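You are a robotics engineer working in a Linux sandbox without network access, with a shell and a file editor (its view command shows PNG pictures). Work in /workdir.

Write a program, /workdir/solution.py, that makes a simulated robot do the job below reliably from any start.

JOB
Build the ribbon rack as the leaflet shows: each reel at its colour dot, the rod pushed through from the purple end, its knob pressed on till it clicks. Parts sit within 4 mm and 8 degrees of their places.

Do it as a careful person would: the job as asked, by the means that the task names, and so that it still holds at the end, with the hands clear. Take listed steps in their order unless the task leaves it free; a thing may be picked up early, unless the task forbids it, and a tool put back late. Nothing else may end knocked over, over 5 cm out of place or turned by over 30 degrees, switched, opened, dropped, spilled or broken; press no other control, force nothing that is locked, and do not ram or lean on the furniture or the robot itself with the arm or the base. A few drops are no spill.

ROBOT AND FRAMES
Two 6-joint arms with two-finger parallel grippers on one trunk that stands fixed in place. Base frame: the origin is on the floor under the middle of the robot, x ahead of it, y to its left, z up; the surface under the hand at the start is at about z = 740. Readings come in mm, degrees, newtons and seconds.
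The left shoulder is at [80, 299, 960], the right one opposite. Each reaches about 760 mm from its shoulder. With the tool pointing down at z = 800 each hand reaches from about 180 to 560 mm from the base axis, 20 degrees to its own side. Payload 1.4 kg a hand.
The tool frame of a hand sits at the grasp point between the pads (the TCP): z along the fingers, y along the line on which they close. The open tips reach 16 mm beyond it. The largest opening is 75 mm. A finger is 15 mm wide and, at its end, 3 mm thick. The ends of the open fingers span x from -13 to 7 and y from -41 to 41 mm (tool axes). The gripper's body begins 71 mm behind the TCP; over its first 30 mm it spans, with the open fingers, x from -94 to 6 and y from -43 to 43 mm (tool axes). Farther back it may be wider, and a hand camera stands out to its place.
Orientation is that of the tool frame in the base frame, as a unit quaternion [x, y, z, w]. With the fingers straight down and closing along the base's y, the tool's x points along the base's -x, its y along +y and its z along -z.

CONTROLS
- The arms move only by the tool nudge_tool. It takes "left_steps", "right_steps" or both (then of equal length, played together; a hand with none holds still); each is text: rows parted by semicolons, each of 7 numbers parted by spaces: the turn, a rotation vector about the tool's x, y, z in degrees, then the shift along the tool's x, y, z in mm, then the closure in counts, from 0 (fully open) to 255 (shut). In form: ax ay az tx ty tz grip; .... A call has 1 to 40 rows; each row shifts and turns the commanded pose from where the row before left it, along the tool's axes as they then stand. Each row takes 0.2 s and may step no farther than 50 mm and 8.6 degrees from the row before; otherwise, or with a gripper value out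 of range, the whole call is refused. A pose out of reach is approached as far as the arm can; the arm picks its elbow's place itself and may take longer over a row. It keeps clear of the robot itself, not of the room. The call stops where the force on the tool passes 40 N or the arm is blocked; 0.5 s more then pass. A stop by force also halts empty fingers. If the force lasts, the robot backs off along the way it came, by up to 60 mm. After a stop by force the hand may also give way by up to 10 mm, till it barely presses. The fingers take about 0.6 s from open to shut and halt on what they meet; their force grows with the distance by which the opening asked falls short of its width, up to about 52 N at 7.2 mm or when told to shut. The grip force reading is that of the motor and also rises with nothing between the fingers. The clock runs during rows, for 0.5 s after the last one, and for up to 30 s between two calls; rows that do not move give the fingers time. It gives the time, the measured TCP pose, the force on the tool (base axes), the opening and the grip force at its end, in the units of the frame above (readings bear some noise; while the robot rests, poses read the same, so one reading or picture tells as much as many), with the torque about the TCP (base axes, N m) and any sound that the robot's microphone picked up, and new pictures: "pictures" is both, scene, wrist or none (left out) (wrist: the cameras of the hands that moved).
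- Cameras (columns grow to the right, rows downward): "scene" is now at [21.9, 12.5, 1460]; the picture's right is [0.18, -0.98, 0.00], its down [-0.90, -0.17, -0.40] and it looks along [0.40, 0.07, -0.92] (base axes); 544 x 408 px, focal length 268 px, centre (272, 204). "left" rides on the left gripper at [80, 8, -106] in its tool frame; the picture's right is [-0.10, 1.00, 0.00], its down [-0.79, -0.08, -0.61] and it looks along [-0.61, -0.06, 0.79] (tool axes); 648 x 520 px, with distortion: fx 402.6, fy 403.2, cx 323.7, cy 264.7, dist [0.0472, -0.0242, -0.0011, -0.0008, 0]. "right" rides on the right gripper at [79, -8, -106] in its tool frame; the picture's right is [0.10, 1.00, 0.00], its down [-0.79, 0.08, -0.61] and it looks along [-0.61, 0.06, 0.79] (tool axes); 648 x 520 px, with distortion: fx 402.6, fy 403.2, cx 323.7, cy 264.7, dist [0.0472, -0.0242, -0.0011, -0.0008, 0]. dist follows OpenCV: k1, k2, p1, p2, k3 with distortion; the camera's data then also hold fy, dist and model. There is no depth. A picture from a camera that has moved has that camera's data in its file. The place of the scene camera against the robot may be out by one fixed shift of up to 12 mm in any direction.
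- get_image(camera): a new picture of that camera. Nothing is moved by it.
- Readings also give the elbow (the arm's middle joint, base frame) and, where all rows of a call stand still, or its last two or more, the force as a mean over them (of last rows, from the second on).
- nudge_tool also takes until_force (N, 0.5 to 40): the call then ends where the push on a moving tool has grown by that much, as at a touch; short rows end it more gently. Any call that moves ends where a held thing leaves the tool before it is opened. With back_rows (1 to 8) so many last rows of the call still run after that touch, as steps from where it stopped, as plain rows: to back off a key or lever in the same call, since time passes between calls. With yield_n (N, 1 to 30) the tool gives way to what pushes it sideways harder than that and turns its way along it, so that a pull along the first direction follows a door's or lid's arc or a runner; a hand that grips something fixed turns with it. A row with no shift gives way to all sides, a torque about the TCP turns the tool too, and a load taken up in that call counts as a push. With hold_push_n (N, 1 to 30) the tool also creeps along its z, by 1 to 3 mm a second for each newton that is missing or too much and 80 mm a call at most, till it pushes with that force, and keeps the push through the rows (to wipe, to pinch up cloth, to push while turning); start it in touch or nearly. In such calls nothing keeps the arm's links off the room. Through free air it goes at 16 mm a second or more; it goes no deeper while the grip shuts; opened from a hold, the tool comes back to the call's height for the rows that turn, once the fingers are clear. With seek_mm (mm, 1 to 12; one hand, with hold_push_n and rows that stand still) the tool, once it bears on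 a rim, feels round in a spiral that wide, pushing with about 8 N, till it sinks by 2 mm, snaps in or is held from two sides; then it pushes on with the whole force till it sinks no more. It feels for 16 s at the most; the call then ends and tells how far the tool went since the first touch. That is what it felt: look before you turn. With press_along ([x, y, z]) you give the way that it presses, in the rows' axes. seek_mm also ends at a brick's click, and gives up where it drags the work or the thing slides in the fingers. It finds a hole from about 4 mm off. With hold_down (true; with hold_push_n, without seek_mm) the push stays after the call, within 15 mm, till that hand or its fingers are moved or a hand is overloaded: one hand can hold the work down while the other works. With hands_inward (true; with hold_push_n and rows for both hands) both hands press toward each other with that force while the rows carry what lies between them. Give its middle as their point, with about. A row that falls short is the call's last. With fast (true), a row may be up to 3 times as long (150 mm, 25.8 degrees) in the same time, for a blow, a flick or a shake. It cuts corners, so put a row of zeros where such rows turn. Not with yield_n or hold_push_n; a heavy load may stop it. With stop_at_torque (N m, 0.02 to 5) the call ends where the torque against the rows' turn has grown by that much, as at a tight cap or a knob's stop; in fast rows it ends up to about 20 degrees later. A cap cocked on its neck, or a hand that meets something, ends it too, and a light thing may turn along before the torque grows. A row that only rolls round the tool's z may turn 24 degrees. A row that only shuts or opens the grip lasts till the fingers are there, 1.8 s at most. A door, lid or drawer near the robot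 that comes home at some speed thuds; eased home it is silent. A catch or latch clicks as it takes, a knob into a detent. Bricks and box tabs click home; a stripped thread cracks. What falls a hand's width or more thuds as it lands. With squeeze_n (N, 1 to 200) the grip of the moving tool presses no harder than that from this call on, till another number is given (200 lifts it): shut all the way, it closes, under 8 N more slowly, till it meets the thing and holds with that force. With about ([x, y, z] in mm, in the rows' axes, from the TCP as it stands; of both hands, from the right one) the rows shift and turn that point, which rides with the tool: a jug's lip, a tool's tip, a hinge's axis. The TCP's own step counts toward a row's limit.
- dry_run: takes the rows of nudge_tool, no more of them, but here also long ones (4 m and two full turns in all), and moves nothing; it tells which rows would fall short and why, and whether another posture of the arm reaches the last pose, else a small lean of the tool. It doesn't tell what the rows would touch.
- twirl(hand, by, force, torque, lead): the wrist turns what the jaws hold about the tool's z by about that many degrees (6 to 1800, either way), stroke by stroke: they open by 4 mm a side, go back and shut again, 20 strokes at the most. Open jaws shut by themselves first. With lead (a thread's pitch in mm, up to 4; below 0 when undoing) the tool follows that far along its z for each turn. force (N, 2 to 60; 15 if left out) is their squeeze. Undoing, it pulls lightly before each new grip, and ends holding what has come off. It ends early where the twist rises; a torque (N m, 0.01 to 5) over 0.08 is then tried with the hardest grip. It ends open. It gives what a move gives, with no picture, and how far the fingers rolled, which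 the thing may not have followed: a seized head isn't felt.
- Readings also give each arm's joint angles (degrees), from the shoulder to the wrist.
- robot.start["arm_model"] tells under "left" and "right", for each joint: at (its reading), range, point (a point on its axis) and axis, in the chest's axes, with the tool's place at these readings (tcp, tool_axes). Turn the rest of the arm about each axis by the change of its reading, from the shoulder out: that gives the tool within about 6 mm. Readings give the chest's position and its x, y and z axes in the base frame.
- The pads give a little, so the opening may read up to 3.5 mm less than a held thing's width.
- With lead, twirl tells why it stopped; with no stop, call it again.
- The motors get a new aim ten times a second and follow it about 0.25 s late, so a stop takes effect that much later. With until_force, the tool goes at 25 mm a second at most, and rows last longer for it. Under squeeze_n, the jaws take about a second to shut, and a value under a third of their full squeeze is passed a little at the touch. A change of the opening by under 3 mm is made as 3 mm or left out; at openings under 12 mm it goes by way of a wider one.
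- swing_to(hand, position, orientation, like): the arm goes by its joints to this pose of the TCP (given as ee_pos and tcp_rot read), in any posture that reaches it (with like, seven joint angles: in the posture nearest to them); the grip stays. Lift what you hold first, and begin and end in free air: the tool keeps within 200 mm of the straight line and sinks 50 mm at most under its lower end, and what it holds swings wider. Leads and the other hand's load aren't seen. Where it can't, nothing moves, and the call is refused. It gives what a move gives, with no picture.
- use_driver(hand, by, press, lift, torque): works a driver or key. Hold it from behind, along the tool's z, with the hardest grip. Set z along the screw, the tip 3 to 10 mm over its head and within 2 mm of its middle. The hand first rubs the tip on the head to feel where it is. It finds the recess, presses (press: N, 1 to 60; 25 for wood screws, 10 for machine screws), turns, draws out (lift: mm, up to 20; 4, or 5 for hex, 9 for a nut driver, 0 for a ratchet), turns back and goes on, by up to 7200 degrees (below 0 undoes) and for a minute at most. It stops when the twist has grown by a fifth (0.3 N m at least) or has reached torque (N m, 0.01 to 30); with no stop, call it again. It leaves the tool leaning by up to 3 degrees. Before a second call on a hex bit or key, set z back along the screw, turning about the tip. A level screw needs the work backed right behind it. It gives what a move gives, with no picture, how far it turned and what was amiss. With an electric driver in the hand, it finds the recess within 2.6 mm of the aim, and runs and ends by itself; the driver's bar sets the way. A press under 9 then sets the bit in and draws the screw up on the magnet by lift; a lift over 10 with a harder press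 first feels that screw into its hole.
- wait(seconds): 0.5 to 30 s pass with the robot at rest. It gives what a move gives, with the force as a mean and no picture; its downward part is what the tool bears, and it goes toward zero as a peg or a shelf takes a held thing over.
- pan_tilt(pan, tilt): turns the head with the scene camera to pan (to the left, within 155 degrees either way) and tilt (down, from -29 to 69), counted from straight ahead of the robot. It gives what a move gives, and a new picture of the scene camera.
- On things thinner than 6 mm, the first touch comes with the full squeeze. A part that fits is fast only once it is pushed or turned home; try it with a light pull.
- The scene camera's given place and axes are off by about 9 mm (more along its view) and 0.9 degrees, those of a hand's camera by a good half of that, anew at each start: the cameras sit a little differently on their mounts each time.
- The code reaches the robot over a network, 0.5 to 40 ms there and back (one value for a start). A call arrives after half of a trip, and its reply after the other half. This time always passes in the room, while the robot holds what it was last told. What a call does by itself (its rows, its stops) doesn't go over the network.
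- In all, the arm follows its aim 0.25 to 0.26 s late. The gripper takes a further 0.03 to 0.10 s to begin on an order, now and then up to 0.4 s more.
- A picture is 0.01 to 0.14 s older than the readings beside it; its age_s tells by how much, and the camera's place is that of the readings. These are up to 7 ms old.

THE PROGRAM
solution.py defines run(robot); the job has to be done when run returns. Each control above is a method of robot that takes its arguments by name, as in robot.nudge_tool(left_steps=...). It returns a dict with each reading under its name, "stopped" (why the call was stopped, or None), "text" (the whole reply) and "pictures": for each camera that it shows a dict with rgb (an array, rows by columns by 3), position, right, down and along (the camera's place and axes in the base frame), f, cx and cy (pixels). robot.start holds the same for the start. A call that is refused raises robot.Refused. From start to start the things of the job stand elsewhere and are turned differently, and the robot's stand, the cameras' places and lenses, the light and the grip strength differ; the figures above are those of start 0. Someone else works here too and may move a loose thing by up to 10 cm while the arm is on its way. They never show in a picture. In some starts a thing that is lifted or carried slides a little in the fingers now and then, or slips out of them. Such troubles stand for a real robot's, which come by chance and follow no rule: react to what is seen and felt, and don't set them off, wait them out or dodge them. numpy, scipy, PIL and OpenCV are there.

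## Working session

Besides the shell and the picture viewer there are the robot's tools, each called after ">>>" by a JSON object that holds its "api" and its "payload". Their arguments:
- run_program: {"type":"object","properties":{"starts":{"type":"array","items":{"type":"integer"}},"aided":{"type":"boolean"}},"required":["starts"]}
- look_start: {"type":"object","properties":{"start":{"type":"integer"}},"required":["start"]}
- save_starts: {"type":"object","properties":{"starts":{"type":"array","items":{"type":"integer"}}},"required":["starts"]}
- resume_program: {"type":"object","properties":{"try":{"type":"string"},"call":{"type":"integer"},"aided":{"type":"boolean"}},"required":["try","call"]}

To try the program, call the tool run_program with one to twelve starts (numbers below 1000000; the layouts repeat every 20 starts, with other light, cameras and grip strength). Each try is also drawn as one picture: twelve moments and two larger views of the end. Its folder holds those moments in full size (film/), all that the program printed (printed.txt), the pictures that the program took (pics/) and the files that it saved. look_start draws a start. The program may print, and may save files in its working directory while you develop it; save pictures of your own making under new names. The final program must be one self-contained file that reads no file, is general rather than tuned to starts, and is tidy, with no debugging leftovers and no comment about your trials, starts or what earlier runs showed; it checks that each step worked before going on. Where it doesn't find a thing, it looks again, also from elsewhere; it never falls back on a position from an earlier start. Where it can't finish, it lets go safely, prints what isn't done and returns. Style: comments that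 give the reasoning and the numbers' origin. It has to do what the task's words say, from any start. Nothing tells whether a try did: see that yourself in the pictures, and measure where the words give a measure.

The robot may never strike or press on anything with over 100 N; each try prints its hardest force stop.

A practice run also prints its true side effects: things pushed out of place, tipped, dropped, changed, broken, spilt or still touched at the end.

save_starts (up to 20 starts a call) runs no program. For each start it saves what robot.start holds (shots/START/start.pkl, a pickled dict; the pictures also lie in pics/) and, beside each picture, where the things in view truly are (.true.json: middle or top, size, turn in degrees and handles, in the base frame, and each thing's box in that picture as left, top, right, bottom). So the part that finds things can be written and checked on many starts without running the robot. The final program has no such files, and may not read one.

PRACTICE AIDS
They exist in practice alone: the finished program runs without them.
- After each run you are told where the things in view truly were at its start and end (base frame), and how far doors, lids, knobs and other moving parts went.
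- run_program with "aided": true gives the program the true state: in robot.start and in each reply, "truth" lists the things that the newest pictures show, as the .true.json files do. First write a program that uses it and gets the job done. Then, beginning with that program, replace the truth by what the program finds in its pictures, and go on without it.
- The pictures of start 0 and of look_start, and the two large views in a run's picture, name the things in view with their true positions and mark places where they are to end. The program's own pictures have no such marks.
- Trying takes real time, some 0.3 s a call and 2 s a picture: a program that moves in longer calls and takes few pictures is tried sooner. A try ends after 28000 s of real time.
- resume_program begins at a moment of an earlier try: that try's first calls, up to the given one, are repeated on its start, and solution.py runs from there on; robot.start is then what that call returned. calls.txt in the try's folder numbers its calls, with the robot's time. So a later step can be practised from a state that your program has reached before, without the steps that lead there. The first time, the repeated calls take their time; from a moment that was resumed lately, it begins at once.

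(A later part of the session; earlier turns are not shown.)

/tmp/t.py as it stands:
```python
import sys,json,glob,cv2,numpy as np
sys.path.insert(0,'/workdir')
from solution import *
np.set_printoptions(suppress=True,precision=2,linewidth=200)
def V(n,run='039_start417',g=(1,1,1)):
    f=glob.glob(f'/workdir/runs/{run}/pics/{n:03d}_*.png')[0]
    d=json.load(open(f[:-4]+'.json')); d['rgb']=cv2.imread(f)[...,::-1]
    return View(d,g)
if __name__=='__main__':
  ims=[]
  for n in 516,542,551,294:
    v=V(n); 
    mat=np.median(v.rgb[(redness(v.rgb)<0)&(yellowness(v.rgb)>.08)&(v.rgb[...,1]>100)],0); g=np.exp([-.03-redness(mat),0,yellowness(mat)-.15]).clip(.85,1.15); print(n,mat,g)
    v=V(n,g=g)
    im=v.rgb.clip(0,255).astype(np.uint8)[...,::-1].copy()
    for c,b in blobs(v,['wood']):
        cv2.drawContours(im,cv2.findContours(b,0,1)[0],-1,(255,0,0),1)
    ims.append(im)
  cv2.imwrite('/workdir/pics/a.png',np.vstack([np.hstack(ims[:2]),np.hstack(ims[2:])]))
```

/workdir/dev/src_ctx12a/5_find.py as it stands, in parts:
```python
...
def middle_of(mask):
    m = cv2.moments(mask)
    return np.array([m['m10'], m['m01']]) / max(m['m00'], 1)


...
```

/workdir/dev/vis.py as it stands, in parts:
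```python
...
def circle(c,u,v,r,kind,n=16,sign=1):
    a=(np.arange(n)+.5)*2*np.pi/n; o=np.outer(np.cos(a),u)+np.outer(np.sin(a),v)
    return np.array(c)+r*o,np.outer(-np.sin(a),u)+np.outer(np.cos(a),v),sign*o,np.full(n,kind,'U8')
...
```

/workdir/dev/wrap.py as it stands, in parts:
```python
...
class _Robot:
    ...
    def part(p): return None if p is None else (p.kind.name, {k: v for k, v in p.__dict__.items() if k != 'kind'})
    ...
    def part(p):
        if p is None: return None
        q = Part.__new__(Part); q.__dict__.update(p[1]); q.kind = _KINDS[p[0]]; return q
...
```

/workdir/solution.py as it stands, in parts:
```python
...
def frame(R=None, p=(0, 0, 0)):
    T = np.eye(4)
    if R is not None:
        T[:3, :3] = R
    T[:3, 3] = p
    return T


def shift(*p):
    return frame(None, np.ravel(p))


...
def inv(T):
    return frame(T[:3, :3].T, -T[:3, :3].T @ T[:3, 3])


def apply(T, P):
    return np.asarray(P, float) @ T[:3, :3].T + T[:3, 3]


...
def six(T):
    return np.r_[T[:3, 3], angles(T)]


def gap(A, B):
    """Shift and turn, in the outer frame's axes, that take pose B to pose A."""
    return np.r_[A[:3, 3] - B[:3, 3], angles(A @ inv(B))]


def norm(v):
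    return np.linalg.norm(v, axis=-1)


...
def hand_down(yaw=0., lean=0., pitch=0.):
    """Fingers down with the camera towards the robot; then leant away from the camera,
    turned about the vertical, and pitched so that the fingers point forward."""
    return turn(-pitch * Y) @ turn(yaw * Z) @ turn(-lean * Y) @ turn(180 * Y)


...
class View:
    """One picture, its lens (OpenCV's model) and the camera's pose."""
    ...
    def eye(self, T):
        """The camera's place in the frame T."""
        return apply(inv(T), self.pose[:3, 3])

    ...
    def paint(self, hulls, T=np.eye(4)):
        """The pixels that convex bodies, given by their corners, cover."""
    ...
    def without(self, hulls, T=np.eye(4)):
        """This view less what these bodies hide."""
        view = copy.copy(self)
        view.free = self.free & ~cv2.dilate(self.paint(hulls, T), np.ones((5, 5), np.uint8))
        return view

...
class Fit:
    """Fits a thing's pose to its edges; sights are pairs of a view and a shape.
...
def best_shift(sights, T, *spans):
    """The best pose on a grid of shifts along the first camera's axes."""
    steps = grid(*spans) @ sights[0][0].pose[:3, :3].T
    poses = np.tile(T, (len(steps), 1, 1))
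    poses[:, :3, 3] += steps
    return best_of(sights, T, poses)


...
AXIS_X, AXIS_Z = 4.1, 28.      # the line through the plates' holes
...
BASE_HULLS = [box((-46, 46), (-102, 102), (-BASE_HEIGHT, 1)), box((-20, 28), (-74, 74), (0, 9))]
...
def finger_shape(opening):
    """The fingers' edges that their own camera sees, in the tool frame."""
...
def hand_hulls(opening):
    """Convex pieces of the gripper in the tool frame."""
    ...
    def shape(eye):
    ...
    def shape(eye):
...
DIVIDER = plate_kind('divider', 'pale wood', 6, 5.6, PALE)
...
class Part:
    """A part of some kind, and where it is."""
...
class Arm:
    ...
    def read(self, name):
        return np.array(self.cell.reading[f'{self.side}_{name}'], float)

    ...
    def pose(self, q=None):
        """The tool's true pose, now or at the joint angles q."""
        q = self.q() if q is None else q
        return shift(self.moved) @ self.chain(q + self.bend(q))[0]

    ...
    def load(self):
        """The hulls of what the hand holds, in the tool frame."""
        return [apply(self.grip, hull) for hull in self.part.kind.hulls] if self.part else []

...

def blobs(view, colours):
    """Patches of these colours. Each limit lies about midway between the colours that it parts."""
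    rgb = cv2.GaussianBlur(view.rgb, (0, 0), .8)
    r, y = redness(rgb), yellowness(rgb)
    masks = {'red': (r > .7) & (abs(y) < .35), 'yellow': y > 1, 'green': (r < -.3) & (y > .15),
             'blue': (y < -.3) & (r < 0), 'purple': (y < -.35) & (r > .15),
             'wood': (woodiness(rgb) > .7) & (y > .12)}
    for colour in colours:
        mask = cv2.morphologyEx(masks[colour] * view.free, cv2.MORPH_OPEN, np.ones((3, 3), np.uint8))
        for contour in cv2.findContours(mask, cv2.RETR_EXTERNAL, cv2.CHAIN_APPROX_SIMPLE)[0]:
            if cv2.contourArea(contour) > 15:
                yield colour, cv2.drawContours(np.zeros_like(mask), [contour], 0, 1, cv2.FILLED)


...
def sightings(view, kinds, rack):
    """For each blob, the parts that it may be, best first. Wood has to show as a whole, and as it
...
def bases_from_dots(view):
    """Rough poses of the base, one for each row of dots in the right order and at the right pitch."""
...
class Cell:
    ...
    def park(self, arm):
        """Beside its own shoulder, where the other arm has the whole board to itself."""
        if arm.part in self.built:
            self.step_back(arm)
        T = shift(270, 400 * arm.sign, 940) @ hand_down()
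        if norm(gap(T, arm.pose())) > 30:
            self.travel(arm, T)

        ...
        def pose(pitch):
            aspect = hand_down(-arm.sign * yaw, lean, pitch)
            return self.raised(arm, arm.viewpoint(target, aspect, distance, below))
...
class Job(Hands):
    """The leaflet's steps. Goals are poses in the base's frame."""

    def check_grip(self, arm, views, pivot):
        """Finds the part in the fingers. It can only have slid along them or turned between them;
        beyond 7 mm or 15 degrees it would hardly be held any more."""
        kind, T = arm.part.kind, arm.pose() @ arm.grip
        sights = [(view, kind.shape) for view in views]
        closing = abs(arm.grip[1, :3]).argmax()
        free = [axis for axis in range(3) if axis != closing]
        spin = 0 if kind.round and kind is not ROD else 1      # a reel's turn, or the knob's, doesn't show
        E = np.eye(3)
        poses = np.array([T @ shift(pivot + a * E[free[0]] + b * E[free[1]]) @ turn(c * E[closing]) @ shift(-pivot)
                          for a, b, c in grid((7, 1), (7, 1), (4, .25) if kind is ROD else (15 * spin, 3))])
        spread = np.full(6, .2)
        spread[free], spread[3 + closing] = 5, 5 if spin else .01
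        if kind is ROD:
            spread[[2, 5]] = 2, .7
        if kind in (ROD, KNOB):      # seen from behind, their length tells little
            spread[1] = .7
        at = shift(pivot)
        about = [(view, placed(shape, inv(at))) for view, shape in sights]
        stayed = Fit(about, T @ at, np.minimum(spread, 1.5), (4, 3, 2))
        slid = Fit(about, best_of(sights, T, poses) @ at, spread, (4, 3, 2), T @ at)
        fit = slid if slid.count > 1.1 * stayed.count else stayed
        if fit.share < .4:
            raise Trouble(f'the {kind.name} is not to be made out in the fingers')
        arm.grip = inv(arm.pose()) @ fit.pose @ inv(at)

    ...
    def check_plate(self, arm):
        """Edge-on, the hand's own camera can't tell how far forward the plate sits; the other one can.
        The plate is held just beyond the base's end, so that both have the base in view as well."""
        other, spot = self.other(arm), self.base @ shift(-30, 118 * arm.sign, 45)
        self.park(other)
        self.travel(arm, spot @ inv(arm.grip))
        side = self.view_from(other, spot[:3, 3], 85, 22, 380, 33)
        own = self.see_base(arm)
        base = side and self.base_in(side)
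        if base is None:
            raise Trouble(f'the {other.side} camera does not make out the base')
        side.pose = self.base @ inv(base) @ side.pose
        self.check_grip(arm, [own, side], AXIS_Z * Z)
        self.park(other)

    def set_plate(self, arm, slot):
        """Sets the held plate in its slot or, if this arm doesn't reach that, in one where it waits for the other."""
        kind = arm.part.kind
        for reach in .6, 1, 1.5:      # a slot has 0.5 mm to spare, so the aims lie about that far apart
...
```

View /workdir/pics/a.png

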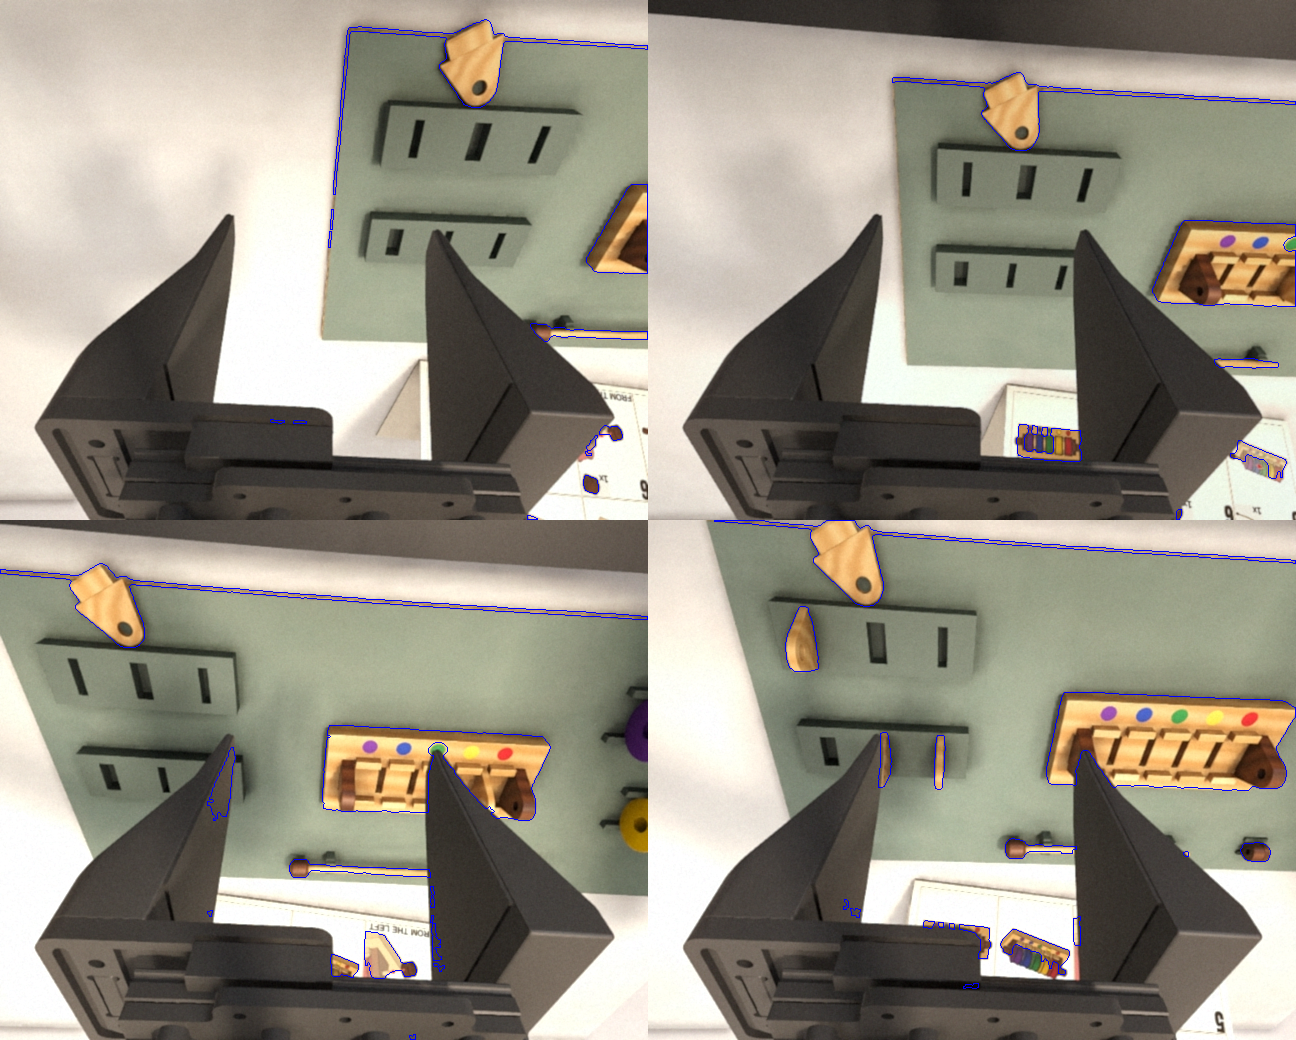

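View /workdir/pics/b.png

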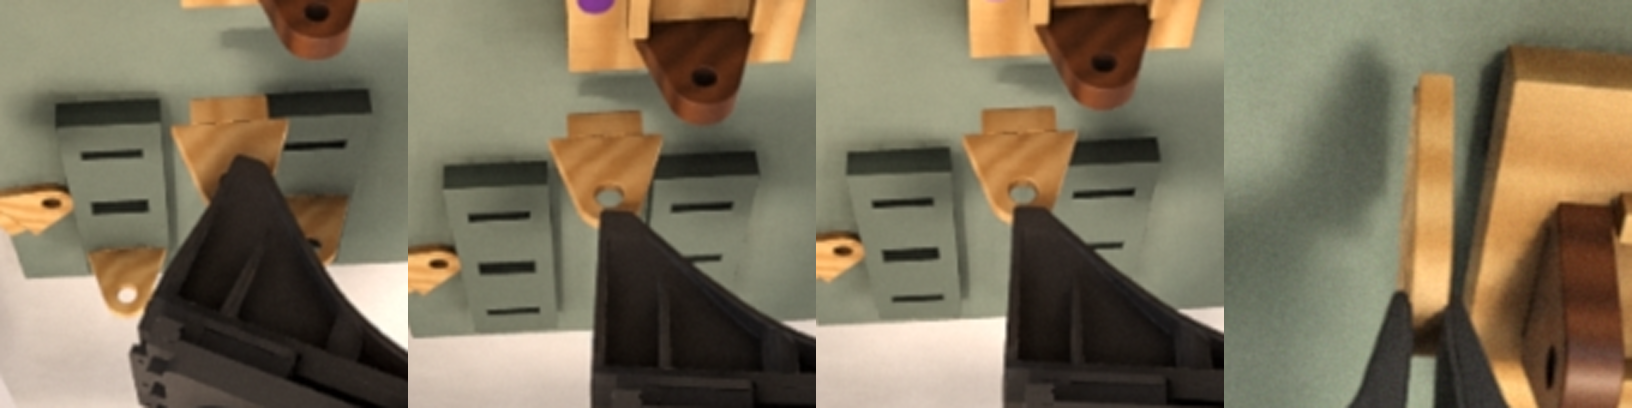

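```bash
cd /workdir; cp solution.py dev/solution_run039.py; python - <<'P'
import sys
sys.path.insert(0,'dev'); from ed import sub
sub(5,'''def blobs(view, colours):''','''def outlines(mask, least):
    """The outlines of what is at least so many pixels wide."""
    mask = cv2.morphologyEx(mask, cv2.MORPH_OPEN, np.ones((least, least), np.uint8))
    return cv2.findContours(mask, cv2.RETR_EXTERNAL, cv2.CHAIN_APPROX_SIMPLE)[0]


def runs_into_rim(outline, view):
    """The board's wooden rim shows as a line, under 11 pixels wide, that leaves the picture. Joined to
    a part, it fills about a third of the hull of both, where even the rod fills over half of its own."""
    x, y, w, h = cv2.boundingRect(outline)
    leaves = min(x, y, view.free.shape[1] - x - w, view.free.shape[0] - y - h) == 0
    return leaves and cv2.contourArea(outline) < .45 * cv2.contourArea(cv2.convexHull(outline))


def blobs(view, colours):''')
sub(5,'''    for colour in colours:
        mask = cv2.morphologyEx(masks[colour] * view.free, cv2.MORPH_OPEN, np.ones((3, 3), np.uint8))
        for contour in cv2.findContours(mask, cv2.RETR_EXTERNAL, cv2.CHAIN_APPROX_SIMPLE)[0]:
            if cv2.contourArea(contour) > 15:
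                yield colour, cv2.drawContours(np.zeros_like(mask), [contour], 0, 1, cv2.FILLED)
''','''
    def patch(outline):
        return cv2.drawContours(np.zeros_like(view.free), [outline], 0, 1, cv2.FILLED)

    for colour in colours:
        for whole in outlines(masks[colour] * view.free, 3):
            for outline in outlines(patch(whole), 11) if colour == 'wood' and runs_into_rim(whole, view) else [whole]:
                if cv2.contourArea(outline) > 15:
                    yield colour, patch(outline)
''')
sub(7,'''    def check_grip(self, arm, views, pivot):
        """Finds the part in the fingers. It can only have slid along them or turned between them;
        beyond 7 mm or 15 degrees it would hardly be held any more."""
        kind, T = arm.part.kind, arm.pose() @ arm.grip
''','''    def check_grip(self, arm, views, pivot, sunk=0):
        """Finds the part in the fingers. It can only have slid along them or turned between them, and is
        sought within 7 mm and 15 degrees of where it was, or of a place that lies sunk mm lower."""
        kind, T = arm.part.kind, arm.pose() @ arm.grip @ shift(-sunk * Z)
''')
sub(7,'''        self.check_grip(arm, [own, side], AXIS_Z * Z)
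        self.park(other)
''','''        try:
            self.check_grip(arm, [own, side], AXIS_Z * Z)
        except Trouble:      # it may have slid as far as its top, 20 mm, and is then best set in at once
            self.check_grip(arm, [own, side], (AXIS_Z + 10) * Z, 14)
        self.park(other)
''')
P
python dev/final.py; python /tmp/t.py >/dev/null; cat > /tmp/u.py <<'P'
exec(open('/tmp/t.py').read().split("if __name__")[0])
import solution as S
def base_of(v,hid=()):
    best=None
    for g in bases_from_dots(v):
        f=Fit([(v,base_shape)],g,(20,20,20,5,5,5),(20,12,6,3,2))
        if best is None or f.count>best.count: best=f
    return best
v0=V(0); f0=glob.glob('/workdir/runs/039_start417/pics/000_right.png')[0]
d=json.load(open(f0[:-4]+'.json')); d['rgb']=cv2.imread(f0)[...,::-1]; v=View(d)
nom=frame(Rotation.from_matrix(np.array([[.1,1,0],[-.79,.08,-.61],[-.61,.06,.79]]).T).as_matrix(),[79,-8,-106])
sh=finger_shape(75); g=best_shift([(v,sh)],v.pose@inv(nom),(13,.8),(13,.8),(15,1.5)); f=Fit([(v,sh)],g,(5,5,5,.6,.6,.6),(5,3,2)); mount=inv(f.pose)@v.pose; print('mount',f.share)
class A: pass
F0=Fit.__init__
for a,b,pitch in (460,461,0),(477,478,0):
    side,own=V(a),V(b); bs,bo=base_of(side),base_of(own); print('base',bs.share,bo.share)
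    side.pose=bo.pose@inv(bs.pose)@side.pose
    P=own.pose@inv(mount); hull=[apply(P,h) for h in hand_hulls(5.8)]
    own.free=1-own.paint(hull); side=side.without(hull)
    arm=A(); arm.pose=lambda P=P:P; arm.part=Part(DIVIDER,np.eye(4))
    spot=bo.pose@shift(-30,-118,45); G=inv(P)@spot; print('nominal grip',six(inv(G)))
    cands=[inv(shift(0,0,32)@hand_down(pitch=p)) for p in range(-10,30,5)]
    G=min(cands,key=lambda c:norm(gap(c,G)))
    for args in (AXIS_Z*Z,),((AXIS_Z+10)*Z,14):
        arm.grip=G
        try: Job.check_grip(None,arm,[own,side],*args); T=P@arm.grip; print(a,args,'->',six(inv(G)@arm.grip),Fit([(own,DIVIDER.shape),(side,DIVIDER.shape)],T,[.01]*6,(2,)).share)
        except Trouble as t: print(a,args,t)
# the flat divider
for n in 516,542,551:
    v=V(n); B=shift(358,86,765.5); rack=[apply(B,h) for h in BASE_HULLS]
    print(n,[[(p.kind.name,six(p.pose)) for p in ps] for ps in sightings(v,[DIVIDER],rack)])
P
python /tmp/u.py
```

```text
unused globals set()
attrs never read set()
2441 lines False
mount 0.9905660377358491
base 0.7813620071684588 0.7753623188405797
nominal grip [  0.3    0.36  28.92  -0.58 174.53   0.86]
460 (array([ 0.,  0., 28.]),) the divider is not to be made out in the fingers
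460 (array([ 0.,  0., 38.]), 14) -> [ -1.42  -0.04 -19.46   0.01  -0.     0.04] 0.9517241379310345
base 0.7773722627737226 0.7883211678832117
nominal grip [  4.7    0.93  34.75  -0.16 174.14   0.23]
477 (array([ 0.,  0., 28.]),) the divider is not to be made out in the fingers
477 (array([ 0.,  0., 38.]), 14) -> [  3.18  -0.03 -19.5    0.01  -5.24   0.03] 0.9724137931034482
516 [[('divider', array([ 220.1 , -192.34,  751.  ,   52.38,   90.73,   90.73]))]]
542 [[('divider', array([ 220.9 , -184.96,  751.  ,   52.38,   90.73,   90.73]))]]
551 [[('divider', array([ 223.7 , -174.19,  751.  ,   52.38,   90.73,   90.73]))]]
```

View /workdir/pics/a.png

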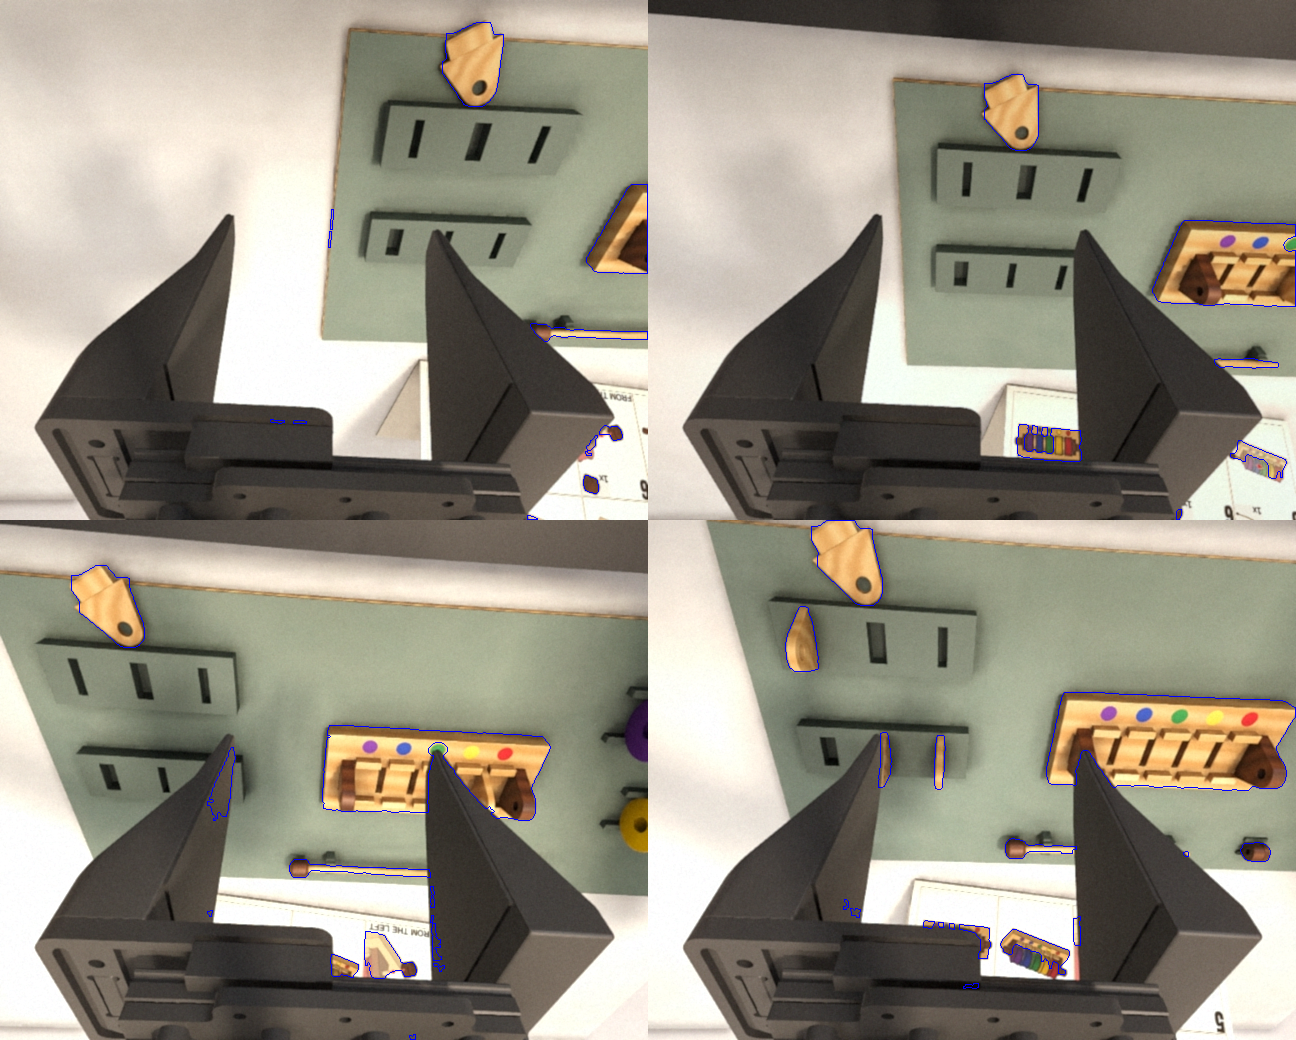

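```bash
cd /workdir; cat > /tmp/r.py <<'P'
exec(open('/tmp/t.py').read().split("if __name__")[0])
import importlib.util,random
sp=importlib.util.spec_from_file_location('old','/workdir/dev/solution_run039.py'); old=importlib.util.module_from_spec(sp); sp.loader.exec_module(old)
fs=[f for f in glob.glob('/workdir/runs/039_*/pics/*.png') if 'scene' not in f and '417' not in f.split('/')[3]]; random.seed(1); random.shuffle(fs)
new=[];lost=0
for f in fs[:500]:
    d=json.load(open(f[:-4]+'.json')); d['rgb']=cv2.imread(f)[...,::-1]; v=View(d)
    cs=['wood','red','green','blue','yellow','purple']
    def inner(bs): return {(c,int(b.sum()),*middle_of(b).round()) for c,b in bs if not (b[[0,-1]].any() or b[:,[0,-1]].any())}
    a,b=inner(old.blobs(v,cs)),inner(blobs(v,cs)); lost+=len(a-b)
    new+=[(f,x) for x in b-a if x[1]>150]
print('lost',lost,'new',len(new),'in',len({f for f,_ in new}),'pictures')
ims=[]
for f,x in new[:24]:
    im=cv2.copyMakeBorder(cv2.imread(f),70,70,70,70,0); u,w=int(x[2]),int(x[3]); c=im[w:w+140,u:u+140].copy(); cv2.circle(c,(70,70),3,(255,0,0),-1); ims.append(c)
while len(ims)<24: ims.append(np.zeros((140,140,3),np.uint8))
top=np.vstack([np.hstack(ims[i:i+8]) for i in range(0,24,8)])
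ends=[cv2.resize(cv2.imread(sorted(glob.glob(f'/workdir/runs/039_start{s}/pics/*_left.png'),key=lambda f:int(f.split('/')[-1].split('_')[0]))[-1]),(560,450)) for s in (404,418)]
cv2.imwrite('/workdir/pics/a.png',np.vstack([top,np.hstack(ends)]))
P
timeout 200 python /tmp/r.py
```

```text
lost 0 new 47 in 22 pictures
```

View /workdir/pics/a.png

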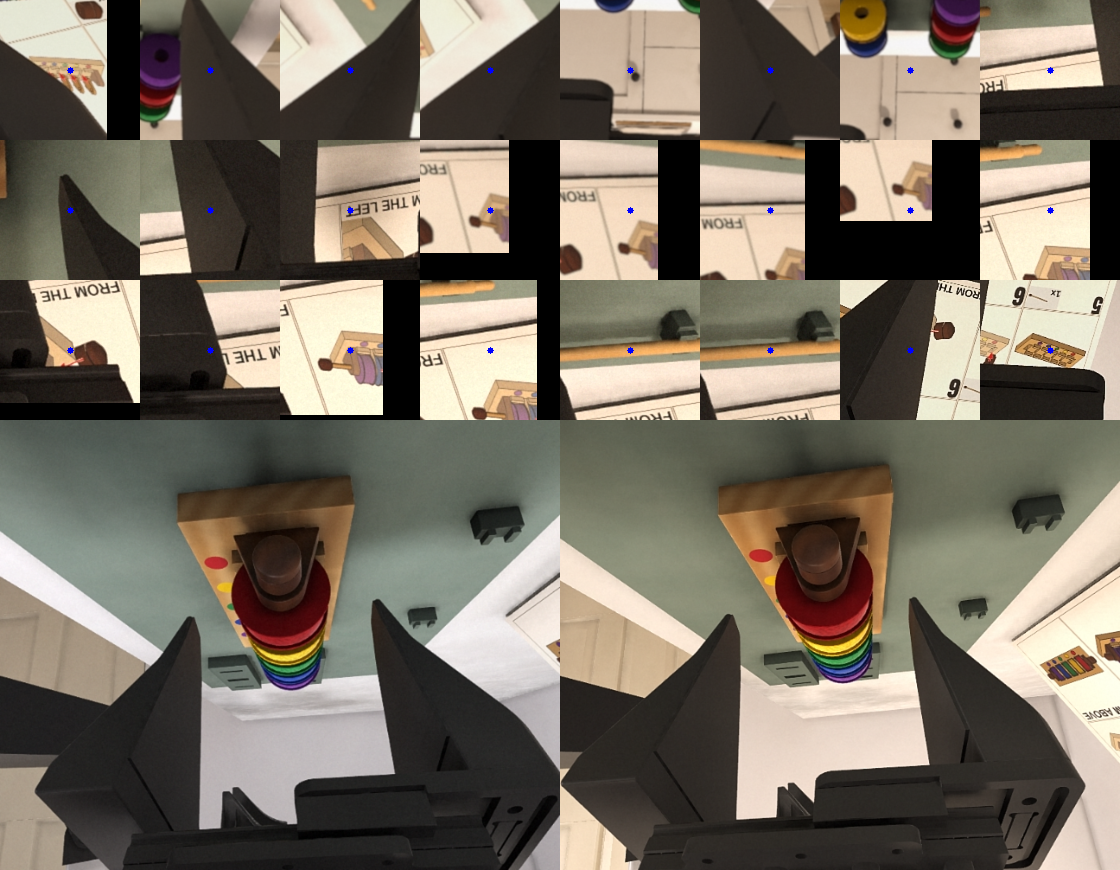

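```bash
cd /workdir; cp -r dev/src dev/src_ctx12b; python dev/final.py; python -m py_compile solution.py && echo ok; cp solution.py dev/solution_run040.py
```

```text
unused globals set()
attrs never read set()
2441 lines False
ok
```

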